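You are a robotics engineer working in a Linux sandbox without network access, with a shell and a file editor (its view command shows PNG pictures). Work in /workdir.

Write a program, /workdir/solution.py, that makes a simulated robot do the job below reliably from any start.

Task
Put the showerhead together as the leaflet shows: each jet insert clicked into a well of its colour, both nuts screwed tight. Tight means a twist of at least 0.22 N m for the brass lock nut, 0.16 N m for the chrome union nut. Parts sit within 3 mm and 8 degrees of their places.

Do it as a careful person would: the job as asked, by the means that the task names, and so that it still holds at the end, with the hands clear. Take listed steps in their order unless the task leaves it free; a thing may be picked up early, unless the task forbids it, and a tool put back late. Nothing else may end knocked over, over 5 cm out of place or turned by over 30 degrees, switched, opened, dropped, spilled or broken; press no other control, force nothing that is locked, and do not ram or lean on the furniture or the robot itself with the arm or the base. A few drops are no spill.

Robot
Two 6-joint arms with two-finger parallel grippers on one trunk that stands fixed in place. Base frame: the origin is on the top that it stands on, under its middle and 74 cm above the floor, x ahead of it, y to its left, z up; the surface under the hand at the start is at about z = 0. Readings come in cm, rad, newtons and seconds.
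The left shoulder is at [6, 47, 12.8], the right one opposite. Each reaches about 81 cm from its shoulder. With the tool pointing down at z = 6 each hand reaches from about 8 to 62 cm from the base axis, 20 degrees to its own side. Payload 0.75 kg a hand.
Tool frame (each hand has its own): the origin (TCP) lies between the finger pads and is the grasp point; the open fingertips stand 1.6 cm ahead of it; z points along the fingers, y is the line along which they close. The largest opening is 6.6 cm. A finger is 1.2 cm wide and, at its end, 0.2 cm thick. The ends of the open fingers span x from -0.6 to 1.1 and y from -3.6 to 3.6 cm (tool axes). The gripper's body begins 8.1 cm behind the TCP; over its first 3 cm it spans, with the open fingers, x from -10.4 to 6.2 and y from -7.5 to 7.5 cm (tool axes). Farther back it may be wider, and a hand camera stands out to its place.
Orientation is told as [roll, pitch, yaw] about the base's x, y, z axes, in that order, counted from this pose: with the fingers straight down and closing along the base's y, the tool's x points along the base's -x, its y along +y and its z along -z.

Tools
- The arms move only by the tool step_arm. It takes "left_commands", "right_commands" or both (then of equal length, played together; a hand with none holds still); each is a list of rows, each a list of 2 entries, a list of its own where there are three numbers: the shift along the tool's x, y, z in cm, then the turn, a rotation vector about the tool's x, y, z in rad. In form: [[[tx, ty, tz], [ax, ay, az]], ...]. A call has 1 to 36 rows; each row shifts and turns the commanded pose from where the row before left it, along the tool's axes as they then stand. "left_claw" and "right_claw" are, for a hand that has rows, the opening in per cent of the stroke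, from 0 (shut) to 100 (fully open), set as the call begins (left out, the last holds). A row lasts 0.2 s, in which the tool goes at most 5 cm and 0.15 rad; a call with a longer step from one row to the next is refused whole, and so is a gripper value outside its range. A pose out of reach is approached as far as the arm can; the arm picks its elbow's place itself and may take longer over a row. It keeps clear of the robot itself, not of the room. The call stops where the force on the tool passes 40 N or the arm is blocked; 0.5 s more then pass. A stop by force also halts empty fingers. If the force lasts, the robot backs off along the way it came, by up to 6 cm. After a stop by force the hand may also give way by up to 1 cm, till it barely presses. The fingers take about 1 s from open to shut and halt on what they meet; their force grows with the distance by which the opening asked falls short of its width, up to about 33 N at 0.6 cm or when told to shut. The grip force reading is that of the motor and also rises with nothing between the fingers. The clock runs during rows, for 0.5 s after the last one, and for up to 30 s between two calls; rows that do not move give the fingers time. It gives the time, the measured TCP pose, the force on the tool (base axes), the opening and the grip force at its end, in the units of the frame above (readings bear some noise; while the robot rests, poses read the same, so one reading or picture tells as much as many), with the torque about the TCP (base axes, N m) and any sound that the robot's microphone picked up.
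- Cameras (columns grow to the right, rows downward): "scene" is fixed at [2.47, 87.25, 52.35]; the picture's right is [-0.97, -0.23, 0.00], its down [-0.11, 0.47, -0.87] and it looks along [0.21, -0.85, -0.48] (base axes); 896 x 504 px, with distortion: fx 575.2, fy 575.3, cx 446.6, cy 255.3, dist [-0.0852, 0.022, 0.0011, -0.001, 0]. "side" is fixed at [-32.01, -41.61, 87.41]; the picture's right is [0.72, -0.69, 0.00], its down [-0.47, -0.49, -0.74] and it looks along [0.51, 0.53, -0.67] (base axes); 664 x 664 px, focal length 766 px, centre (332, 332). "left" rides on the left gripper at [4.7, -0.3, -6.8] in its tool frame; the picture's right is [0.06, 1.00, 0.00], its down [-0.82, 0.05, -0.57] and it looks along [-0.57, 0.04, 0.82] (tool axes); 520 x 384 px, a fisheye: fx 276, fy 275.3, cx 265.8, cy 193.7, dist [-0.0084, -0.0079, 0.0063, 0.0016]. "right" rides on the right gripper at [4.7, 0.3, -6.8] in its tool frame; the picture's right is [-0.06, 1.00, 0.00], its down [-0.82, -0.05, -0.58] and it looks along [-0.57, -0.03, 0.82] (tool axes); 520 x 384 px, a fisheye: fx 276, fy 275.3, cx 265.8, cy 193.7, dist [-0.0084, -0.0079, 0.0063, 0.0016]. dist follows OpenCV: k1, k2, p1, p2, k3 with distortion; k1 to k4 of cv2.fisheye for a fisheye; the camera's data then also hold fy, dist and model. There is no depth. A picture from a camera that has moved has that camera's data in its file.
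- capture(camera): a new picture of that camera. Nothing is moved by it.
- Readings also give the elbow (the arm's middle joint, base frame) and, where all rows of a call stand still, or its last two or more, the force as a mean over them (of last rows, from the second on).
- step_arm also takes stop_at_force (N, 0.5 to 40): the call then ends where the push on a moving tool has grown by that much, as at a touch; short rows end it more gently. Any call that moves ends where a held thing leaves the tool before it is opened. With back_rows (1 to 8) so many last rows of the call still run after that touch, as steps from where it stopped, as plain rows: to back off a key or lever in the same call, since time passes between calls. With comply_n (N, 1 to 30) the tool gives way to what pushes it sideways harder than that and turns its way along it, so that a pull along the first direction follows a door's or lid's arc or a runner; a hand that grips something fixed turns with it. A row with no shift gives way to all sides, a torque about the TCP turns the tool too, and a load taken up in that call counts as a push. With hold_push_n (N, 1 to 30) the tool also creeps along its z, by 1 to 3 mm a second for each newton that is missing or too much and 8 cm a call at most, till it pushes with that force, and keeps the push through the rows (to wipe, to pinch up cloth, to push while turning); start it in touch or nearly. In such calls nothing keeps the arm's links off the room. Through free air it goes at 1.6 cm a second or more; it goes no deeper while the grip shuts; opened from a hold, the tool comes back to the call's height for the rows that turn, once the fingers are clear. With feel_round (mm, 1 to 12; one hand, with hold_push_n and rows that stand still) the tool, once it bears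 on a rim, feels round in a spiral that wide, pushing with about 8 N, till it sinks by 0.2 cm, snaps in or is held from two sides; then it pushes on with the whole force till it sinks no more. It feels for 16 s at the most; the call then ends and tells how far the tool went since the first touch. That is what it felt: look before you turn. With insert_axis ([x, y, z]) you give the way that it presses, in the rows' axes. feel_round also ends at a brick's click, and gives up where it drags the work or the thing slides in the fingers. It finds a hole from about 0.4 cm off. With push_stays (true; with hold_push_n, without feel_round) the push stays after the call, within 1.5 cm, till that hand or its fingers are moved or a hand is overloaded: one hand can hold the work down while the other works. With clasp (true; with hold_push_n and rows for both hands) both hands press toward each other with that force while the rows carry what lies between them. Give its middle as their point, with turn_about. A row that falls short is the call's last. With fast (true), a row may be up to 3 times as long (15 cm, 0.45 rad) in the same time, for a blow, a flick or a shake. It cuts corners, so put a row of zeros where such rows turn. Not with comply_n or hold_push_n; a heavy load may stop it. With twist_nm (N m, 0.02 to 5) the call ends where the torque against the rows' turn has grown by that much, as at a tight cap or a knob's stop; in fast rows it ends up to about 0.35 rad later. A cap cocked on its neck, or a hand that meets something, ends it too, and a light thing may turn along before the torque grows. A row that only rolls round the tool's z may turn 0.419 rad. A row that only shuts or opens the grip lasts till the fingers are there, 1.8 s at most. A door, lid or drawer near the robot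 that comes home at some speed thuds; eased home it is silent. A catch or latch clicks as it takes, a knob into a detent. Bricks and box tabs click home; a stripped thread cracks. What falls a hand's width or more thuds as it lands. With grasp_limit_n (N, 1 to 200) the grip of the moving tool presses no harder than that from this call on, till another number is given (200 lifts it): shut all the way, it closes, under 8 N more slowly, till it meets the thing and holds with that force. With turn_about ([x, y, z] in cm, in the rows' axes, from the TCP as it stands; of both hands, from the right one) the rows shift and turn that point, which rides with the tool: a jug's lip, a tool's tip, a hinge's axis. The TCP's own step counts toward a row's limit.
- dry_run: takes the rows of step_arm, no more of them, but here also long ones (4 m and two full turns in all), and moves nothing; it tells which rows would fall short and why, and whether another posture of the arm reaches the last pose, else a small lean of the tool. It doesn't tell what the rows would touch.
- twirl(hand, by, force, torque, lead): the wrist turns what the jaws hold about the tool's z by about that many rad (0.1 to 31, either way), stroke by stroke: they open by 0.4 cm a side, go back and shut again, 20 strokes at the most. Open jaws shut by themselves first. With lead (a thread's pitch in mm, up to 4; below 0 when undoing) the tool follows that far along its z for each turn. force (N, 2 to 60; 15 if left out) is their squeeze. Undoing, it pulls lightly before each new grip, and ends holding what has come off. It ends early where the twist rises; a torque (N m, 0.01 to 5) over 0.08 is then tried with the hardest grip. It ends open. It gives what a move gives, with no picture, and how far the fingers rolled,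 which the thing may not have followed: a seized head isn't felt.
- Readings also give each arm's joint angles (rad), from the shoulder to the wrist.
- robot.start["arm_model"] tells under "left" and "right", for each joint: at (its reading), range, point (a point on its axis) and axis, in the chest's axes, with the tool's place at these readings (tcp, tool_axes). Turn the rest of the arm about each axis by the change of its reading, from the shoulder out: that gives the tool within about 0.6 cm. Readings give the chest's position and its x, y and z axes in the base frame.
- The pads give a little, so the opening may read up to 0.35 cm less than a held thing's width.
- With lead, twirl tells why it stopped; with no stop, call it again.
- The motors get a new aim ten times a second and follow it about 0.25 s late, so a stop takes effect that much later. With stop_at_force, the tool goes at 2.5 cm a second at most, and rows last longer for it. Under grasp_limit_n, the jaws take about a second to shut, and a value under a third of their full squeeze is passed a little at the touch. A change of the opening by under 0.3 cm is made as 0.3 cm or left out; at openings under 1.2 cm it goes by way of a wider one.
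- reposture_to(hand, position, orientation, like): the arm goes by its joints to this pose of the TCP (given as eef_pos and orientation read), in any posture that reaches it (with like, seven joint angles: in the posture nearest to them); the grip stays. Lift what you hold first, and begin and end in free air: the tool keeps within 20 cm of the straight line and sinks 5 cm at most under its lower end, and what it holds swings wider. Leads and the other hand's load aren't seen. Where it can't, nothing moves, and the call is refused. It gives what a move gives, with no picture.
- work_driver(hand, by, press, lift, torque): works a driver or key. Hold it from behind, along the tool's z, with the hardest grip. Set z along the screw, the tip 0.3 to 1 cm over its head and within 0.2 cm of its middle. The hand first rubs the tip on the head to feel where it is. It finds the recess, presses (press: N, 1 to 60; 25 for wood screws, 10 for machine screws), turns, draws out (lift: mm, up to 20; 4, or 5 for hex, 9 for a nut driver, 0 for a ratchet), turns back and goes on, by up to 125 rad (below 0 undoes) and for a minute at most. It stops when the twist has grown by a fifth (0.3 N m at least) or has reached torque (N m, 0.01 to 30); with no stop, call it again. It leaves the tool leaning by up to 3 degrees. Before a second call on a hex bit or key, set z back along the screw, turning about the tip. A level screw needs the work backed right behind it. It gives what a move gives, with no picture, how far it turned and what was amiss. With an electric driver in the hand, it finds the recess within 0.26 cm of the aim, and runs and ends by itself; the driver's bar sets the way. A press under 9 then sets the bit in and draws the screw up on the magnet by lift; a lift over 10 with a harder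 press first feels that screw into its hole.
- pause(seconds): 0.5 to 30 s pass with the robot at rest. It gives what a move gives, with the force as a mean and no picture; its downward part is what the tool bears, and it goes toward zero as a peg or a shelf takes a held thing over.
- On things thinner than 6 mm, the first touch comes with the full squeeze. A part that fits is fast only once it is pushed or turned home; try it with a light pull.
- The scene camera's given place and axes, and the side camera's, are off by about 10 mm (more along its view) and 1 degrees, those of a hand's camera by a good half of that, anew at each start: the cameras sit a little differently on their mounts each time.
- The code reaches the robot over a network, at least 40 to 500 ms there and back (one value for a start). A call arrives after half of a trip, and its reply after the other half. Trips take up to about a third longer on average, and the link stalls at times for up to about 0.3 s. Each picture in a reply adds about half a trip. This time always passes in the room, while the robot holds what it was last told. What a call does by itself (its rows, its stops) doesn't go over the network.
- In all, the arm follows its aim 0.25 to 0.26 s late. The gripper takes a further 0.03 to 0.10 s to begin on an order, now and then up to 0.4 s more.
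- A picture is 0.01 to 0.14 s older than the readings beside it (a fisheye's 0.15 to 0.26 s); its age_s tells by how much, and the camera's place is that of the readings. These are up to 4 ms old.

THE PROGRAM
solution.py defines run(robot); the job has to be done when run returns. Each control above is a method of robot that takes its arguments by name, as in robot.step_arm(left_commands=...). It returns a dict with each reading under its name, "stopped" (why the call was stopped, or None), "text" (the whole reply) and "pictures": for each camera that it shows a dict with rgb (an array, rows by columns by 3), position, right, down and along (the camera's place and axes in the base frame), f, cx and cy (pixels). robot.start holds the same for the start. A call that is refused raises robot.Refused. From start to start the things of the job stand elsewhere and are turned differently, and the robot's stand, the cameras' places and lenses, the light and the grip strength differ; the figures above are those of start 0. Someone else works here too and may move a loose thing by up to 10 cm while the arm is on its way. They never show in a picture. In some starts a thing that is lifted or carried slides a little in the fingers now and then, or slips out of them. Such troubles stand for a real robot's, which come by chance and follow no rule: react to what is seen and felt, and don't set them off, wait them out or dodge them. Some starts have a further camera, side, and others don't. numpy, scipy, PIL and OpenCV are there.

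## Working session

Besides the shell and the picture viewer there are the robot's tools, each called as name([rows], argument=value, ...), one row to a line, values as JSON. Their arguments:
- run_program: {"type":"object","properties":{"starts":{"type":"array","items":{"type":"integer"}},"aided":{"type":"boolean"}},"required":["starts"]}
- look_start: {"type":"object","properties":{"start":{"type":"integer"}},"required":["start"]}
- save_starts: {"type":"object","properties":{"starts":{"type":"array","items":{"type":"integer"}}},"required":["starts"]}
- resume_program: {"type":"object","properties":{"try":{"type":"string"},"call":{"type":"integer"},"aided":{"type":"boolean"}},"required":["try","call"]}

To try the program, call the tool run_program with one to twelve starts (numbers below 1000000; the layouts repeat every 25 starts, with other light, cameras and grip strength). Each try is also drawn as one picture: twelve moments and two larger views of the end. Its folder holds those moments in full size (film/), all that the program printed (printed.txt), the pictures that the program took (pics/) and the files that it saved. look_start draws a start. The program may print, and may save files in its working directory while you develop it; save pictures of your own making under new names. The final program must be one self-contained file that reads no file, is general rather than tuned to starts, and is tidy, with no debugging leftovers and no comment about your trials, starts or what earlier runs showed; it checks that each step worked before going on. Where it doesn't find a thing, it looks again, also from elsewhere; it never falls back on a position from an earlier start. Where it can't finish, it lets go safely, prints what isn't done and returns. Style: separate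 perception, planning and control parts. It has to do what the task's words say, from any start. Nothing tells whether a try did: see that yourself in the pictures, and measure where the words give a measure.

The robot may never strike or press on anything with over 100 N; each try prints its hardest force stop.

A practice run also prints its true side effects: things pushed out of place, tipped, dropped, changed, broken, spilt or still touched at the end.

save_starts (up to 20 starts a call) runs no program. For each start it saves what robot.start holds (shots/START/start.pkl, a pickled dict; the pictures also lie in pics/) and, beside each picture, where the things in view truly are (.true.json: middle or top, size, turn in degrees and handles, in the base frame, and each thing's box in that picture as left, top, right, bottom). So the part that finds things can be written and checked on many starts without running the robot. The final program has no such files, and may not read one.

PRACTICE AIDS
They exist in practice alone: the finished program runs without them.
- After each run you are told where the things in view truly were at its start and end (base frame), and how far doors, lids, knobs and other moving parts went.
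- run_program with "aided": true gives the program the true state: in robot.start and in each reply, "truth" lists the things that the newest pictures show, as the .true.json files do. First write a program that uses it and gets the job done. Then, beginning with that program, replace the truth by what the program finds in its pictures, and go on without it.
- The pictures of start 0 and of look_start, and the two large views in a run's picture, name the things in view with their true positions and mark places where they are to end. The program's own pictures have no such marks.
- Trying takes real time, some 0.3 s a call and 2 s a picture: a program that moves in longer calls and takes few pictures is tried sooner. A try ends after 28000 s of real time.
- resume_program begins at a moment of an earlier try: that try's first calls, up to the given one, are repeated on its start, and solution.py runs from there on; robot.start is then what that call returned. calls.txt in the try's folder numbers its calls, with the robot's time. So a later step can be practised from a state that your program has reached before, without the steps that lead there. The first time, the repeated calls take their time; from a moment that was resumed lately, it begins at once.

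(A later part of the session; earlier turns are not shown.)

```bash
cd /workdir && cat src/30_kit.py src/40_shapes.py
```

```text
# =============================================================================
# Perception: the board with the face plate, and the arms' calibration on it
# =============================================================================

class Kit:
    """The work board and the face plate in its holder."""

    def __init__(self, place, colours):
        self.place = np.array(place, float)
        self.colours = list(colours)

    @property
    def pose(self):
        return frame(self.place[:3], rotation(UP * self.place[3]))

    @staticmethod
    def well_layout(height):
        return np.array([WELL_CIRCLE * heading(k * np.pi / 3) + height * UP for k in range(6)])

    def wells(self, height=WELL_FLOOR):
        return apply(self.pose, self.well_layout(height))

    def stem(self, height=STEM_TOP):
        return apply(self.pose, height * UP)

    def peg(self):
        return apply(self.pose, (*PEG, PEG_TOP))

    def pillars(self):
        return np.c_[apply(self.pose, KIT_PILLARS[:, :3] * [1, 1, 0])[:, :2], KIT_PILLARS[:, 2:] + [0.0, self.place[2]]]

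    def off_board(self, points):
        """How far points lie outside the board's outline; below zero inside it."""
        return (np.abs(apply(inverse(self.pose), points)[..., :2] - BOARD_MIDDLE) - BOARD_HALF).max(-1)

    def ground(self, points, margin=0.0):
        """The height of the board or the table under these points, with the board taken wider by a margin."""
        return self.place[2] + np.where(self.off_board(points) < margin, BOARD_TOP, 0.0)

    def wells_outline(self, view, pose, wells=range(6)):
        """The outline of these wells and of the stem's top."""
        eye, ring, lines = apply(inverse(pose), view.eye), circle(28), []
        for well, colour in ((self.well_layout(0.0)[k], self.colours[k]) for k in wells):
            far_side = ring @ (well - eye * [1, 1, 0]) > -WELL_RADIUS
            heights = np.where(far_side, WELL_TOP, WELL_FLOOR + 0.2)
            lines.append((well + WELL_RADIUS * ring + heights[:, None] * UP, ring, colour))
            lines.append((well + 1.03 * ring + WELL_FLOOR * UP, ring, "dark"))
        lines.append((0.53 * ring + STEM_TOP * UP, ring, "dark"))
        return seen_part(view, pose, level_outline(lines))

    def whole_outline(self, view, pose):
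        half, lines = BOARD_HALF - BOARD_MARGIN, []
        for outward in ([1, 0], [-1, 0], [0, 1], [0, -1]):
            spots = BOARD_MIDDLE + half * outward + np.linspace(-0.97, 0.97, 50)[:, None] * np.abs(outward[::-1]) * half
            lines.append((np.c_[spots, np.full(50, BOARD_TOP)], np.tile([*outward, 0.0], (50, 1)), "blue"))
        return joined([self.wells_outline(view, pose), seen_part(view, pose, level_outline(lines))])

    def sight(self, view, guess):
        """The kit's pose as a view shows it, or None."""
        fit = align([view], self.wells_outline, guess, (4, 5, 3), lambda pose: difference(pose, guess)[3:] / 0.03)
        if fit.matched < 100:
            return None
        fit = align([view], self.whole_outline, fit.pose, (10, 6, 3, 2))
        return fit if fit.share > 0.55 else None


def level_outline(lines):
    """An outline from level lines, each given as points, outward directions and the paint inside."""
    outwards = np.vstack([line[1] for line in lines])
    return Outline(np.vstack([line[0] for line in lines]), cross(UP, outwards), outwards,
                   np.vstack([np.tile(CONTRAST[line[2]], (len(line[0]), 1)) for line in lines]))


def fingers_outline(view, tool):
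    """The edges of the open fingers that stand out against what lies behind them."""
    lines = []
    for cuts, side in zip(finger_corners(view.opening), (1, -1)):
        for start, end, count, outward in ((cuts[1, 3], cuts[0, 3], 20, (1, 0.3 * side, 0.5)),
                                           (cuts[0, 2], cuts[0, 0], 8, (0, -side, 0.2)),
                                           (cuts[0, 0], cuts[2, 0], 20, (-0.3, -side, 0))):
            lines.append([np.linspace(start, end, count + 4)[2:-2]]
                         + [np.tile(row, (count, 1)) for row in (end - start, outward, CONTRAST["dark"])])
    points, tangents, outwards, contrasts = map(np.vstack, zip(*lines))
    return Outline(apply(tool, points), tangents @ tool[:3, :3].T, outwards @ tool[:3, :3].T, contrasts)


def sight_fingers(view):
    """The tool's pose as its own camera shows it, or None."""
    outline = fingers_outline(view, view.tool)
    shifts = np.stack(np.meshgrid(*[np.arange(-1.5, 1.51, 0.15)] * 3), -1).reshape(-1, 1, 3)
    pixels, normals = view.project(outline.points + shifts), view.normals(outline)[1]
    brightness = np.log(view.value + 0.03)
    rises = view.sample(brightness, pixels + 4 * normals) - view.sample(brightness, pixels - 4 * normals)
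    guess = shifted(view.tool, shifts[np.clip(rises, -0.6, 0.6).mean(1).argmax(), 0])
    fit = align([view], fingers_outline, guess, (5, 4, 3, 2), lambda pose: difference(pose, guess)[3:] / 0.01)
    return fit if fit.share > 0.6 else None


def find_wells(view):
    """Six wells in a ring, as (middle, bearing of the first, {index: (pixel, colour)}); or None."""
    pitch, span = 0.2, np.arange(-36.0, 36.0, 0.2)
    origin = view.on_level([view.centre[0], 0.5 * view.centre[1]], WELL_TOP - 0.2)
    grid = origin + np.stack([*np.meshgrid(span, span), np.zeros((len(span), len(span)))], -1)
    pixels = view.project(grid)
    radius = np.hypot(*np.meshgrid(np.arange(-11, 12), np.arange(-11, 12))) * pitch
    ring, rest = (radius > 1.1) & (radius < 1.65), (radius < 0.8) | ((radius > 2.0) & (radius < 2.3))
    kernel = (ring / ring.sum() - rest / rest.sum()).astype(np.float32)
    spots = []
    for colour in ("green", "orange"):
        low, high, _ = COLOURS[colour]
        paint = (view.hue > low) & (view.hue < high + 8) & (view.saturation > (0.2 if colour == "green" else 0.36))
        answer = cv2.filter2D(view.sample((paint * view.clear).astype(np.float32), pixels), -1, kernel)
        for row, column in np.argwhere((answer > 0.25) & (answer == cv2.dilate(answer, np.ones((15, 15))))):
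            spots.append((complex(*grid[row, column, :2]), pixels[row, column], colour, answer[row, column]))
    spots = sorted(spots, key=lambda spot: -spot[3])[:24]
    places, sixth = np.array([spot[0] for spot in spots]), np.exp(1j * np.pi / 3 * np.arange(6))
    best, best_score = None, 0.0
    for one, other in itertools.permutations(places, 2):
        if abs(abs(other - one) - WELL_CIRCLE) > 0.8:
            continue
        middle = one + (other - one) * sixth[1]
        misses = np.abs(middle + (one - middle) * sixth[:, None] - places)
        found = {k: spots[miss.argmin()] for k, miss in enumerate(misses) if miss.min() < 1.0}
        score = sum(spot[3] for spot in found.values())
        if len(found) >= 5 and score > best_score:
            best_score = score
            best = (np.array([middle.real, middle.imag]), float(np.angle(one - middle)),
                    {k: spot[1:3] for k, spot in found.items()})
    return best


def pose_from_wells(view, guess, wells):
    """The kit's pose that fits the wells' pixels, near a guess."""
    points = Kit.well_layout(WELL_TOP - 0.2)[list(wells)]
    pixels = np.array([pixel for pixel, _ in wells.values()])

    def misses(step):
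        return np.r_[(view.project(apply(nudged(guess, step), points)) - pixels).ravel(), step / ([3.0] * 3 + [0.05] * 3)]

    return nudged(guess, least_squares(misses, np.zeros(6), loss="soft_l1", x_scale=[1, 1, 1, 0.05, 0.05, 0.05]).x)


def renumbered(wells, by):
    return {(index - by) % 6: well for index, well in wells.items()}


def find_kit(view):
    """The kit from a picture that shows all six wells, turned so that its board covers what is blue; or None."""
    ring = find_wells(view)
    if ring is None or len(ring[2]) < 6:
        return None
    middle, yaw, wells = ring
    blue = view.mask("blue").astype(np.float32)
    ground = np.stack(np.meshgrid(np.arange(-36.0, 36.5), np.arange(-36.0, 36.5), [BOARD_TOP]), -1)[:, :, 0]
    board = (np.abs(ground[..., :2] - BOARD_MIDDLE) < BOARD_HALF).all(-1)
    choices = []
    for k in range(6):
        turned = renumbered(wells, k)
        kit = Kit([*middle, 0.0, yaw + k * np.pi / 3], [turned[i][1] for i in range(6)])
        fit = kit.sight(view, pose_from_wells(view, kit.pose, turned))
        if fit is not None:
            points = apply(fit.pose, ground)
            seen = view.shows(points) & (np.linalg.norm(ground, axis=-1) > 9.0)
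            choices.append((np.mean((view.sample(blue, view.project(points)) > 0.5)[seen] == board[seen]), k, kit))
    agreement, _, kit = max(choices, default=(0.0, 0, None))
    return kit if agreement > 0.7 else None


class Sighting:
    """A fitted pose as it lay before the camera, and how sure each of its six numbers is."""

    def __init__(self, view, fit, floor):
        self.model, self.readings, self.camera, self.pose = view.model, view.readings, view.pose, fit.pose
        self.whiten = np.linalg.inv(np.linalg.cholesky(np.linalg.inv(fit.information) + np.diag(floor) ** 2))

    def misses(self, in_camera):
        return self.whiten @ difference(self.camera @ in_camera, self.pose)


class Calibration:
    """Finds the arms' errors and the kit's place from what the hand cameras show of the kit and the fingers."""

    def __init__(self):
        self.kit = None
        self.of_kit, self.of_fingers = [], []

    def add_fingers(self, view):
        fit = sight_fingers(view)
        if fit is not None:
            self.of_fingers.append(Sighting(view, fit, [0.03] * 3 + [0.02] * 3))
            self.solve()
            view.relocate()
        return fit is not None

    def add_kit(self, view):
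        self.kit = self.kit or find_kit(view)
        if self.kit is None:
            return False
        guess, ring = self.kit.pose, find_wells(view)
        if ring is not None:
            guess = pose_from_wells(view, guess, renumbered(ring[2], round((self.kit.place[3] - ring[1]) / (np.pi / 3))))
        fit = self.kit.sight(view, guess)
        if fit is not None:
            self.of_kit.append(Sighting(view, fit, [0.025] * 3 + [0.0015] * 3))
            self.solve()
            view.relocate()
        return fit is not None

    def solve(self):
        models = list(dict.fromkeys(sighting.model for sighting in self.of_kit + self.of_fingers))
        kit, count = self.kit or Kit(np.zeros(4), []), len(ArmModel.SPREAD)

        def misses(values):
            kit.place = values[:4].copy()
            for k, model in enumerate(models):
                model.errors = values[4 + k * count:][:count].copy()
            return np.concatenate([s.misses(inverse(s.model.camera(s.readings)) @ kit.pose) for s in self.of_kit]
                                  + [s.misses(inverse(s.model.seat())) for s in self.of_fingers]
                                  + [values[4:], [values[2] / 0.1], (values[:4] - start[:4]) / 100])

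        start = np.concatenate([kit.place] + [model.errors for model in models])
        values = least_squares(misses, start, loss="soft_l1", f_scale=3.0, x_scale="jac", max_nfev=12).x
        self.misses = misses(values)[:6 * len(self.of_kit + self.of_fingers)]
# =============================================================================
# Perception: the parts' shapes
# =============================================================================

class Shape:
    """A turned part. Its frame has the origin in the middle of its foot and z along its axis.

    The profile runs from the top down round the outside, as (radius, height, paint of the next stretch).
    The tilts, in degrees, are those at which the part may come to rest: standing, leaning, lying or upside down.
    """

    def __init__(self, name, colour, tilts, profile):
        self.name, self.colour, self.tilts = name, colour, tilts
        self.corners = np.array([corner[:2] for corner in profile], float)
        self.paints = np.array([corner[2] for corner in profile[:-1]] + [""])
        self.contrasts = np.array([CONTRAST[paint] for paint in self.paints[:-1]] + [(0.0, 0.0, 0.0)])
        self.radius, self.height = self.corners.max(0)
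        self.foot_radius = self.corners[self.corners[:, 1] == 0, 0].max()
        self.surface = np.vstack([radius * circle(int(8 + 5 * radius)) + height * UP for radius, height in self.corners])

    def cast(self, eye, rays):
        """Which stretch of the profile each ray meets first (-1 for none), and how far from the eye."""
        (r0, z0), (dr, dz) = self.corners[:-1].T, np.diff(self.corners, axis=0).T
        dz = np.where(np.abs(dz) < 1e-3, 1e-3, dz)
        rise = rays[:, 2:] + 1e-9
        slope = rays[:, :2, None] / rise[:, None]
        start, change = eye[:2, None] + slope * (z0 - eye[2]), slope * dz
        a = (change ** 2).sum(1) - dr ** 2 + 1e-12
        b = (start * change).sum(1) - r0 * dr
        root = b ** 2 - a * ((start ** 2).sum(1) - r0 ** 2)
        shares = (-b + np.array([-1, 1])[:, None, None] * np.sqrt(np.maximum(root, 0))) / a
        distances = (z0 + shares * dz - eye[2]) / rise
        distances = np.where((root >= 0) & (shares >= 0) & (shares <= 1) & (distances > 0), distances, np.inf).min(0)
        nearest = distances.min(1)
        return np.where(np.isfinite(nearest), distances.argmin(1), -1), nearest

    def lines(self, eye):
        """Points and tangents on the rims and on the flanks' contours; and which lie on a sharp rim."""
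        points, tangents, sharp = [], [], []
        stretches = np.diff(self.corners, axis=0)
        for k, (radius, height) in enumerate(self.corners):
            if radius > 0:
                ring = circle(int(np.clip(32 * radius, 12, 90)))
                points.append(radius * ring + height * UP)
                tangents.append(cross(UP, ring))
                bend = unit(stretches[k - 1]) @ unit(stretches[k % len(stretches)])
                sharp.append(np.full(len(ring), bend < 0.5))
        for (radius, height), (dr, dz) in zip(self.corners, stretches):
            cosine = (radius + dr / min(dz, -1e-6) * (eye[2] - height)) / (np.hypot(*eye[:2]) + 1e-9)
            if dz < -0.25 and abs(cosine) < 0.97:
                count = int(-5 * dz) + 1
                for side in (1, -1):
                    outward = heading(bearing(eye) + side * np.arccos(cosine))
                    shares = (np.arange(count)[:, None] + 0.5) / count
                    points.append((radius + shares * dr) * outward + (height + shares * dz) * UP)
                    tangents.append(np.tile(dr * outward + dz * UP, (count, 1)))
                    sharp.append(np.zeros(count, bool))
        return np.vstack(points), unit(np.vstack(tangents)), np.concatenate(sharp)

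    def outline(self, view, pose):
        """The edges that a view shows of the part at this pose."""
        eye = apply(inverse(pose), view.eye)
        points, tangents, sharp = self.lines(eye)
        distances = np.linalg.norm(points - eye, axis=1)
        outwards = unit(cross(points - eye, tangents))
        (inside, near), (outside, far), (before, _), (beyond, _) = (
            self.cast(eye, unit(points - eye + pixels / view.focal[0] * distances[:, None] * outwards))
            for pixels in (-0.05, 0.05, -1.2, 1.2))
        contrasts = self.contrasts[before] - self.contrasts[beyond]
        on_top = np.abs(np.minimum(near, far) - distances) < 0.2
        steps = np.abs(np.minimum(near, 1e3) - np.minimum(far, 1e3)) > 0.4
        painted = (self.contrasts[inside] != self.contrasts[outside]).any(1)
        keep = on_top & (steps | painted | (sharp & (inside != outside) & (before >= 0) & (beyond >= 0)))
        return seen_part(view, pose, Outline(points[keep], tangents[keep], outwards[keep], contrasts[keep]))

    def lowest(self, pose):
        """The height of the part's lowest point."""
        upright = pose[2, 2]
        return pose[2, 3] + (self.corners @ [-np.sqrt(max(1 - upright ** 2, 0.0) + 1e-6), upright]).min()

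    def pillars(self, pose):
        """Pillars (x, y, radius, top) that together enclose the part."""
        radii, heights = np.maximum(self.corners[:-1], self.corners[1:]).T
        middles = apply(pose, heights[:, None] * UP)
        return np.c_[middles[:, :2], radii, middles[:, 2] + radii * np.hypot(*pose[:2, 2])]

    def middle(self, pose):
        return apply(pose, self.height / 2 * UP)


def insert_shape(colour):
    return Shape(colour + " jet insert", colour, (0, 30, 90, 180), [
        (0, 1.9, "dark"), (0.28, 1.9, colour), (0.46, 1.9, "dark"), (0.79, 1.9, colour), (1.13, 1.9, colour),
        (1.2, 1.83, colour), (1.2, 0.12, colour), (1.08, 0, colour), (0, 0)])


INSERTS = {colour: insert_shape(colour) for colour in ("green", "orange")}
DISC = Shape("spreader disc", "white", (0, 7), [
    (0.95, 0.2, "metal"), (0.95, 1.8, "white"), (1.69, 1.8, "white"), (1.69, 0.41, "white"), (5.98, 0.41, "white"),
    (5.98, 0, "white"), (1.1, 0, "metal"), (0.95, 0.2)])
SHELL = Shape("back shell", "metal", (0, 5), [
    (0.95, 3.55, "metal"), (0.95, 4.7, "metal"), (2.02, 4.7, "metal"), (2.02, 3.55, "metal"), (6.7, 2.3, "metal"),
    (6.95, 1.9, "metal"), (6.95, 0, "metal"), (6.7, 0, "metal"), (6.6, 2.1, "metal"), (0.95, 3.55)])
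WASHER = Shape("rubber washer", "dark", (0, 15), [
    (0.92, 0.3, "dark"), (0.92, 0.53, "dark"), (1.58, 0.53, "dark"), (1.66, 0.45, "dark"), (1.66, 0.08, "dark"),
    (1.58, 0, "dark"), (1.0, 0, "dark"), (0.92, 0.3)])
LOCK_NUT = Shape("brass lock nut", "brass", (0, 20, 105, 180), [
    (0, 2.06, "dark"), (0.48, 2.06, "brass"), (1.29, 2.06, "brass"), (1.29, 2.6, "brass"), (1.47, 2.6, "brass"),
    (1.47, 1.38, "brass"), (1.86, 1.38, "brass"), (1.86, 0, "brass"), (0.85, 0, "dark"), (0, 0)])
STRAINER = Shape("red strainer", "red", (0, 35, 115, 180), [
    (0, 1.38, "metal"), (0.47, 1.38, "metal"), (0.65, 1.2, "metal"), (0.65, 0.25, "red"), (1.0, 0.25, "red"),
    (1.15, 0.1, "red"), (1.15, 0, "red"), (0, 0)])
SWIVEL = Shape("brass swivel", "brass", (0, 20, 98), [
    (0, 4.4, "dark"), (0.5, 4.4, "brass"), (0.68, 4.4, "brass"), (0.79, 4.29, "brass"), (0.79, 2.0, "brass"),
    (1.04, 2.0, "brass"), (1.17, 1.55, "brass"), (1.11, 0, "brass"), (0.81, 0, "dark"), (0, 0)])
UNION_NUT = Shape("chrome union nut", "metal", (0, 20, 90, 180), [
    (0, 3.2, "dark"), (0.88, 3.2, "metal"), (1.87, 3.2, "metal"), (1.88, 0, "metal"), (1.55, 0, "dark"), (0, 0)])
# In the leaflet's order.
PARTS_LIST = [*INSERTS.values()] * 3 + [DISC, SHELL, WASHER, LOCK_NUT, STRAINER, SWIVEL, UNION_NUT]
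```

```bash
cd /workdir && cat src/45_parts.py src/47_stack.py
```

```text
# =============================================================================
# Perception: finding the loose parts
# =============================================================================

# How a part lies is sure once one of its ends has been seen from near by.
NEAR = 19.0
Part = namedtuple("Part", "shape pose level score distance sure", defaults=(0.0, 0.56, 2 * NEAR, False))


def tilt_of(pose):
    return angle_between(pose[:3, 2], UP)


def moved(part, seen):
    """Whether a part is seen too far from where it was taken to be for a plan to hold."""
    return (flat_distance(part.shape.middle(part.pose), part.shape.middle(seen.pose)) > 0.8
            or angle_between(part.pose[:3, 2], seen.pose[:3, 2]) > 12.0)


def worth(part):
    """A sighting counts the more, the better it fits, the nearer it was made and the surer it is."""
    return part.score - part.distance / 100 + 0.2 * part.sure


def likeness(view, shape, pose):
    """How well the picture's colours agree with the part at this pose, and how much of it is in view; 0 to 1 each."""
    middle, local = shape.middle(pose), inverse(pose)
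    span = np.linspace(-1, 1, 36) * (np.hypot(shape.radius, shape.height / 2) + 0.3)
    points = middle + np.stack(np.meshgrid(span, span), -1) @ turn_onto(UP, middle - view.eye)[:, :2].T
    eye = apply(local, view.eye)
    paints = shape.paints[shape.cast(eye, unit(apply(local, points) - eye).reshape(-1, 3))[0]].reshape(36, 36)
    seen = view.shows(points) & (cv2.dilate((paints != "").astype(np.uint8), np.ones((5, 5))) > 0)
    in_view = np.mean(seen[paints != ""])
    body, dark, rest = seen & (paints == shape.colour), seen & (paints == "dark"), seen & (paints != "dark")
    if body.sum() < 15 or rest.sum() < 15:
        return 0.0, in_view
    pixels = view.project(points)
    hue, saturation, value = (view.sample(image, pixels) for image in (view.hue, view.saturation, view.value))
    if shape.colour not in COLOURS:
        darkness = np.percentile(value[dark], 30) / np.median(value[rest]) if dark.sum() > 5 else float("dark" in shape.paints)
        vivid = np.mean((saturation[body] > 0.55) & (value[body] > 0.25) & (hue[body] < 170))
        return float(np.clip(2.2 - 2.5 * darkness, 0, 1) * np.clip(1.5 - 2 * vivid, 0, 1)), in_view
    low, high, least = COLOURS[shape.colour]
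    contrast = view.sample(view.rgb, pixels) @ CONTRAST[shape.colour]
    strong = np.maximum((contrast / max(np.percentile(contrast[body], 75), 10.0) - 0.45) / 0.3,
                        (saturation / max(np.percentile(saturation[body], 75), 1.2 * least) - 0.6) / 0.25)
    painted = np.clip(strong, 0, 1) * (hue > low - 4) * (hue < high + 4) * (saturation > 0.7 * least)
    blur = np.linalg.norm(middle - view.eye) / view.focal[0] / (span[1] - span[0])
    misses = cv2.GaussianBlur((paints == shape.colour).astype(float), (0, 0), blur) - painted
    misses = cv2.GaussianBlur(misses * seen, (0, 0), 1.0)
    return float(np.clip(1.1 - 1.5 * (misses ** 2).sum() / body.sum(), 0, 1.1) / 1.1), in_view


def slide(view, shape, pose, span):
    """Slides the part's outline over the picture, level and by up to span; gives the best edge match and its pose."""
    outline = shape.outline(view, pose)
    if len(outline.points) < 12:
        return 0.0, pose
    outline = Outline(*(column[::len(column) // 120 + 1] for column in outline))
    pixels, normals = view.normals(outline)
    middle = shape.middle(pose)
    steps = np.linspace(-span, span, 15)
    shifts = np.stack(np.meshgrid(steps, steps, [0.0]), -1).reshape(-1, 3)
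    moved = pixels + (view.project(middle + shifts) - view.project(middle))[:, None]
    width = max(1.0, 0.6 * (steps[1] - steps[0]) * view.focal[0] / np.linalg.norm(middle - view.eye))
    fall = view.sample(view.rgb, moved - width * normals) - view.sample(view.rgb, moved + width * normals)
    strength = np.where(outline.contrasts.any(1), np.einsum("snc,nc->sn", fall, outline.contrasts),
                        0.35 * np.sqrt(np.einsum("snc,snc->sn", fall, fall)))
    scores = np.tanh(strength / 12).mean(1)
    return scores.max(), shifted(pose, shifts[scores.argmax()])


def fit_resting(view, shape, pose, level, reaches=(5, 3, 3, 2)):
    """Fits a part that rests on a level; one that stands or lies flat keeps to that."""
    tilt = min(shape.tilts, key=lambda tilt: abs(tilt - tilt_of(pose)))
    leans = 0 < tilt < 60

    def doubts(pose):
        keeps = pose[:2, 2] / 0.01 if tilt in (0, 180) else [np.radians(tilt_of(pose) - tilt) / (0.3 if leans else 0.04)]
        return np.r_[(shape.lowest(pose) - level) / 0.15, keeps]

    fit = align([view], shape.outline, pose, reaches, doubts)
    agreement, in_view = likeness(view, shape, fit.pose)
    score = np.sqrt(fit.share) * agreement if shape.colour in COLOURS else fit.share * agreement
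    score *= min(1.0, fit.matched / 40) * min(1.0, in_view / (0.75 if shape.radius < 3 else 0.45))
    sight = shape.middle(fit.pose) - view.eye
    distance = float(np.linalg.norm(sight))
    return Part(shape, fit.pose, level, score * (1.0 if tilt == 0 else 0.95), distance,
                distance < NEAR and abs(sight @ fit.pose[:3, 2]) > 0.35 * distance)


def refit(view, part):
    """A known part, fitted anew near where it was."""
    again = fit_resting(view, part.shape, slide(view, part.shape, part.pose, 0.8)[1], part.level)
    return again._replace(sure=again.sure or (part.sure and not moved(part, again)))


def fit_held(view, shape, hold):
    """A held part's pose in the tool's frame, and how well it fits. It may have slid and turned between the pads."""
    def fit_from(x, z, turn):
        guess = shifted(frame(FINGERTIP, rotation([0.0, turn, 0.0])) @ frame(-FINGERTIP) @ hold, [x, 0.0, z])

        def doubts(pose):
            now = inverse(view.tool) @ pose
            miss = shape.middle(now) - shape.middle(guess) * [1, 0, 1]
            return np.r_[miss / [0.2, 0.05, 0.2 if z or turn else 0.1], now[1, 2] / 0.02,
                         cross(now[:3, 2], guess[:3, 2])[1] / (0.15 if turn else 0.025)]

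        fit = align([view], shape.outline, view.tool @ guess, (8, 5, 3, 2, 2), doubts)
        chance = max(0.1, 1.4 / np.sqrt(fit.matched + 1))
        return inverse(view.tool) @ fit.pose, fit.share - chance * any((x, z, turn))

    slips = [(0.0, 0.0, 0.0), (0.0, 0.5, 0.0), (0.0, -0.5, 0.0), (0.5, 0.0, 0.0), (-0.5, 0.0, 0.0), (0.5, 0.5, 0.0),
             (-0.5, 0.5, 0.0), *((0.0, 0.0, turn) for turn in (-0.45, -0.15, 0.15, 0.45))]
    return max(itertools.starmap(fit_from, slips), key=lambda result: result[1])


def resting_poses(view, shape, pixel, level, tilt):
    """Poses at which a part with this tilt would show at the pixel."""
    count = 1 if tilt % 180 == 0 else 6 if tilt < 60 else 12
    for yaw in np.arange(count) * 2 * np.pi / count:
        pose = frame(axes=rotation(UP * yaw) @ rotation([0.0, np.radians(tilt), 0.0]))
        middle = shape.middle(pose)
        yield shifted(pose, view.on_level(pixel, level + middle[2] - shape.lowest(pose)) - middle)


def levels_at(kit, view, shape, pixel):
    """The heights of what a part that shows at this pixel may rest on."""
    levels = {float(kit.ground(view.on_level(pixel, 1.5), margin)) for margin in (-1.5, 1.5)}
    if shape is WASHER and flat_distance(view.on_level(pixel, PEG_TOP), kit.peg()) < 3.0:
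        levels.add(kit.place[2] + PEG_TOP)
    if flat_distance(view.on_level(pixel, WELL_TOP + 1.0), kit.stem()) < PLATE_RADIUS + 1.0:
        levels = {kit.place[2] + WELL_TOP, kit.place[2] + WELL_FLOOR + 0.15}
    return levels


def borne(kit, part):
    """Whether the ground under a part can be at the part's level."""
    off_board = kit.off_board(part.shape.middle(part.pose))
    if part.level > kit.place[2] + BOARD_TOP / 2:
        return off_board < 0.5
    return off_board > (-0.5 if 3.0 < tilt_of(part.pose) < 60.0 else 0.4)


def identify(kit, view, shapes, pixel):
    """The part that best explains what the picture shows at a pixel; or None."""
    fits = []
    for standing in (True, False):
        for shape in shapes:
            span = 0.7 if shape.colour in COLOURS else 0.9 + 0.25 * shape.radius
            guesses = [(*slide(view, shape, pose, span), level)
                       for tilt in (shape.tilts[:1] if standing else shape.tilts[1:])
                       for level in levels_at(kit, view, shape, pixel)
                       for pose in resting_poses(view, shape, pixel, level, tilt)]
            guesses.sort(key=lambda guess: -guess[0])
            found = [fit_resting(view, shape, pose, level) for match, pose, level in guesses[:4] if match > 0.3]
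            fits += [fit if borne(kit, fit) else fit._replace(score=0.7 * fit.score) for fit in found]
        if any(fit.score > 0.8 for fit in fits):
            break
    return max(fits, key=lambda fit: fit.score, default=None)


class Chart:
    """What a view shows of the work area, seen from straight above."""

    PITCH = 0.25
    GRID = np.stack(np.meshgrid(np.arange(*WORK_AREA[0], PITCH), np.arange(*WORK_AREA[1], PITCH), [BOARD_TOP]), -1)[:, :, 0]

    def __init__(self, view, kit):
        self.view, self.kit, self.points = view, kit, apply(kit.pose, self.GRID)
        self.pixels = view.project(self.points)
        sights = self.points - view.eye
        self.seen = view.shows(self.points) & (np.linalg.norm(sights, axis=-1) < 40) & (unit(sights)[..., 2] < -0.55)
        self.off_board = kit.off_board(self.points)

    def hide(self, pillars):
        """Leaves out what is taken up by these pillars or lies behind them."""
        hidden = np.zeros(self.view.value.shape, np.float32)
        for x, y, radius, top in pillars:
            heights = np.array([0.0, top / 2, top]).clip(0.0, self.view.eye[2] - 1.0)
            rings = [x, y, 0.0] + (radius + 0.25) * circle(16) + heights[:, None, None] * UP
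            cv2.fillConvexPoly(hidden, cv2.convexHull(np.rint(self.view.project(rings.reshape(-1, 3))).astype(np.int32)), 1)
        self.seen &= self.view.sample(hidden, self.pixels) < 0.5

    def shows(self, point):
        """Whether the spot behind this point, as the camera sees it, is in the chart and not left out."""
        behind = self.view.on_level(self.view.project(point), self.points[0, 0, 2])
        column, row = np.rint((apply(inverse(self.kit.pose), behind)[:2] - WORK_AREA[:, 0]) / self.PITCH).astype(int)
        return 0 <= row < self.seen.shape[0] and 0 <= column < self.seen.shape[1] and self.seen[row, column]

    def painted(self, colours):
        mask = np.any([self.view.mask(colour) for colour in colours], axis=0)
        return self.seen & (self.view.sample(mask.astype(np.float32), self.pixels) > 0.5)

    def strange(self):
        """Where the picture looks unlike the board or the table that would be there, shadows apart."""
        shades = np.log(self.view.sample(self.view.rgb, self.pixels) + 12)
        strange = np.zeros(self.seen.shape, bool)
        for ground, usual in ((self.off_board < -0.6, self.painted(["blue"])), (self.off_board > 0.8, self.seen)):
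            usual = ground & usual
            change = shades - (np.median(shades[usual], axis=0) if usual.sum() > 100 else 0.0)
            light = change.mean(-1)
            strange |= ground & ((np.ptp(change, axis=-1) > 0.3) | (light < -0.6) | (light > 0.3))
        coloured = self.painted(["green", "orange", "red", "brass"]).astype(np.uint8)
        return strange & self.seen & (cv2.dilate(coloured, np.ones((7, 7))) == 0)

    def blobs(self, mask, radius, least):
        """Pixels at the middles of patches of about this radius that stand alone, the clearest first."""
        reach = int((1.3 * radius + 2.0) / self.PITCH)
        distance = self.PITCH * np.hypot(*np.meshgrid(*[np.arange(-reach, reach + 1)] * 2))
        inside = np.clip(1.3 - distance / radius, 0, 1)
        around = np.abs(distance - (reach - 1.5) * self.PITCH) < 0.4
        answer = cv2.filter2D(mask.astype(np.float32), -1, (inside / inside.sum() - around / around.sum()).astype(np.float32))
        peaks = (answer > least) & (answer == cv2.dilate(answer, np.ones((9, 9))))
        return self.pixels[peaks][np.argsort(-answer[peaks])][:8]


class World:
    """What is known of the table: the kit, the loose parts, the mounted ones, and how often each spot was seen."""

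    FOUND = 0.55

    def __init__(self, shoulders):
        self.fixed = np.array([*ROBOT_PILLARS, *((x, y, *size) for x, y, _ in shoulders for size in ARM_BASE)])
        self.kit, self.loose, self.mounted = None, [], []
        self.looks = np.zeros(Chart.GRID.shape[:2])

    def pillars(self, parts=None):
        """Pillars (x, y, radius, top) round the robot, the kit with what is mounted on it, and the loose parts."""
        parts = self.mounted + (self.loose if parts is None else parts)
        return np.vstack([self.fixed] + ([] if self.kit is None else [self.kit.pillars()])
                         + [part.shape.pillars(part.pose) for part in parts])

    def found(self, shape):
        return sorted((part for part in self.loose if part.shape is shape and part.score > self.FOUND),
                      key=lambda part: -part.score)

    def left_to_mount(self, shape):
        return PARTS_LIST.count(shape) - sum(part.shape is shape for part in self.mounted)

    def to_mount(self):
        return [shape for shape in dict.fromkeys(PARTS_LIST) if self.left_to_mount(shape)]

    def missing(self):
        return [shape for shape in PARTS_LIST if len(self.found(shape)) < self.left_to_mount(shape)]

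    def forget(self, part):
        self.loose = [other for other in self.loose if other is not part]

    def replace(self, part, other):
        self.forget(part)
        self.loose.append(other)

    def rivals(self, part):
        """The loose parts that are taken to be where this one is."""
        middle = part.shape.middle(part.pose)
        return [other for other in self.loose
                if flat_distance(other.shape.middle(other.pose), middle) < 0.7 * (other.shape.radius + part.shape.radius)]

    def clear(self, part):
        for other in self.rivals(part):
            self.forget(other)

    def recognise(self, view, shapes, pixel):
        return identify(self.kit, view, [shape for shape in shapes if self.left_to_mount(shape)], pixel)

    def inspect(self, view, part):
        """The part as a near view shows it; None, and it is forgotten, where it is not there."""
        pixel = view.project(part.shape.middle(part.pose))
        again = refit(view, part)
        if again.score < 0.8 or tilt_of(again.pose) > 3.0 or len(levels_at(self.kit, view, part.shape, pixel)) > 1:
            again = max(filter(None, [again, self.recognise(view, [part.shape], pixel)]), key=worth)
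        self.forget(part)
        if again.score < 0.45:
            self.look_again(part.pose[:3, 3])
            return None
        self.clear(again)
        self.loose.append(again._replace(score=max(again.score, self.FOUND + 0.01)))
        return self.loose[-1]

    def around(self, point, radius):
        return np.linalg.norm(apply(self.kit.pose, Chart.GRID) - point, axis=-1) < radius

    def count_look(self, spot):
        """Counts the ground round a spot as half seen, whether or not a view can show it."""
        self.looks = self.looks + 0.5 * self.around(spot, 15.0)

    def look_again(self, near):
        """Counts the ground round a point as unseen, and all else as seen once."""
        self.looks = np.where(self.around(near, 13.0), 0.0, 1.0)

    def note(self, part):
        """Takes up a sighting in place of worse ones of the same spot; tells whether it was taken up."""
        if part.score < self.FOUND or any(worth(other) > worth(part) for other in self.rivals(part)):
            return False
        self.clear(part)
        self.loose.append(part)
        return True

    def update(self, view):
        """Checks the known parts against a view, and takes up what else it shows."""
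        chart = Chart(view, self.kit)
        self.looks = self.looks + chart.seen
        chart.hide(self.pillars([]))
        for part in list(self.loose):
            if not chart.shows(part.shape.middle(part.pose)):
                continue
            again = refit(view, part)
            if again.score < 0.3 and likeness(view, part.shape, part.pose)[1] > 0.9:
                self.forget(part)
                self.loose += [part._replace(score=part.score / 2)] * bool(part.score > self.FOUND)
            self.note(again)
            if again.score > min(0.8, part.score - 0.1):
                chart.hide(part.shape.pillars(again.pose))
        for shapes, colours, radius, least in SEARCHES:
            for pixel in chart.blobs(chart.painted(colours) if colours else chart.strange(), radius, least):
                part = self.recognise(view, shapes, pixel) if chart.shows(view.on_level(pixel, 1.0)) else None
                if part is not None and part.score > self.FOUND:
                    self.note(part)
                    chart.hide(part.shape.pillars(part.pose))


# What to look for: shapes, the colours of their patches (none: unlike the ground), and the patches' radius and fill.
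SEARCHES = (([DISC, SHELL], (), 6.0, 0.3), ([INSERTS["green"]], ("green",), 1.3, 0.3),
            ([INSERTS["orange"], LOCK_NUT, SWIVEL], ("orange", "brass"), 1.5, 0.3), ([STRAINER], ("red",), 1.2, 0.15),
            ([WASHER, UNION_NUT], (), 1.6, 0.2))
# =============================================================================
# Perception: the face plate and what is mounted on it
# =============================================================================

# Heights of a part's foot: where it first meets what guides it, where it comes to rest, and where it ends up.
Seat = namedtuple("Seat", "entry rest home")
SEATS = {**{shape: Seat(WELL_TOP, 1.55, 1.45) for shape in INSERTS.values()},
         DISC: Seat(STEM_TOP, 3.37, 3.37), SHELL: Seat(4.75, 2.0, 2.0), WASHER: Seat(STEM_TOP, 6.7, 6.7),
         LOCK_NUT: Seat(STEM_TOP, 7.5, 7.2), STRAINER: Seat(9.8, 9.3, 9.3), SWIVEL: Seat(10.7, 9.55, 9.55),
         UNION_NUT: Seat(13.95, 9.35, 8.9)}


class Stack:
    """The face plate, which has some play in its holder, and the parts on it by their places in its frame."""

    def __init__(self, kit):
        self.kit, self.pose, self.parts, self.empty_wells = kit, kit.pose, [], list(range(6))

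    def free_well(self, shape):
        return next((k for k in self.empty_wells if shape is INSERTS[self.kit.colours[k]]), None)

    def place(self, shape):
        """Where the next part of this shape is to end up, in the plate's frame."""
        well, height = self.free_well(shape), SEATS[shape].home
        return height * UP if well is None else Kit.well_layout(height)[well]

    def target(self, shape, height):
        """The pose of the next part of this shape when its foot is at this height over its place."""
        return frame(apply(self.pose, [*self.place(shape)[:2], height]))

    def add(self, shape):
        self.parts.append((shape, self.place(shape)))
        self.empty_wells = [k for k in self.empty_wells if k != self.free_well(shape)]

    @staticmethod
    def bare_outline(shape, view, pose):
        """A mounted part's outline, without what is sunk into a well or into the lock nut."""
        outline = shape.outline(view, pose)
        bare = apply(inverse(pose), outline.points)[:, 2] > (0.7 if shape in (*INSERTS.values(), SWIVEL) else -1.0)
        return Outline(*(column[bare] for column in outline))

    def outline(self, view, pose):
        """What shows best where the plate is: its wells and inserts, later its stem's top, last the lock nut."""
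        shapes = [shape for shape, _ in self.parts]
        guides = [LOCK_NUT] if LOCK_NUT in shapes else [] if DISC in shapes else INSERTS.values()
        return joined([self.bare_outline(shape, view, pose @ frame(place)) for shape, place in self.parts if shape in guides]
                      + [self.kit.wells_outline(view, pose, self.empty_wells)] * (LOCK_NUT not in shapes))

    def measure(self, views):
        """Takes up where the views show the plate; tells whether they do show it."""
        def doubts(pose):
            return difference(pose, self.kit.pose) / [0.5, 0.5, 0.05, 0.002, 0.002, 0.05]

        fit = max((align(views, self.outline, guess, (8, 5, 3, 2), doubts) for guess in (self.pose, self.kit.pose)),
                  key=lambda fit: fit.share)
        if fit.share > 0.45:
            self.pose = fit.pose
        return fit.share > 0.45

    def sight(self, views, shape, height):
        """The fit of the next part of this shape, near its place and at about this height."""
        target = self.target(shape, height)
        fits = [align(views, functools.partial(self.bare_outline, shape), shifted(target, rise * UP), (6, 4, 3, 2),
                      lambda pose: np.r_[(pose[:2, 3] - target[:2, 3]) / 0.3, pose[:2, 2] / 0.1])
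                for rise in (0.0, 0.45, -0.45, 0.9)]
        return max(fits, key=lambda fit: fit.share - 0.05 * abs(fit.pose[2, 3] - target[2, 3]))

    def seats(self, shape, pose):
        """Whether the next part of this shape is at its place when it has this pose."""
        miss = pose[:3, 3] - self.target(shape, SEATS[shape].home)[:3, 3]
        return np.hypot(*miss[:2]) < 0.5 and abs(miss[2]) < 0.3 and tilt_of(pose) < 7.0

    def sight_astray(self, views, shape):
        """The fit of the next part of this shape where it may sit crooked or too high over its place."""
        seat, fits = SEATS[shape], []
        leans = [np.zeros(3)] + [tilt * heading(k * np.pi / 3) for tilt in (0.35, 0.75) for k in range(6)]
        for lean, height in itertools.product(leans, (seat.rest + 0.3, seat.entry - 0.5, seat.entry)):
            middle = shape.middle(self.target(shape, height)) + 0.45 * cross(lean, UP)
            guess = frame(middle - rotation(lean) @ UP * shape.height / 2, rotation(lean))
            fits.append(align(views, shape.outline, guess, (8, 5, 3, 2), lambda pose: (shape.middle(pose) - middle) / 0.5))
        return max(fits, key=lambda fit: fit.share)
```

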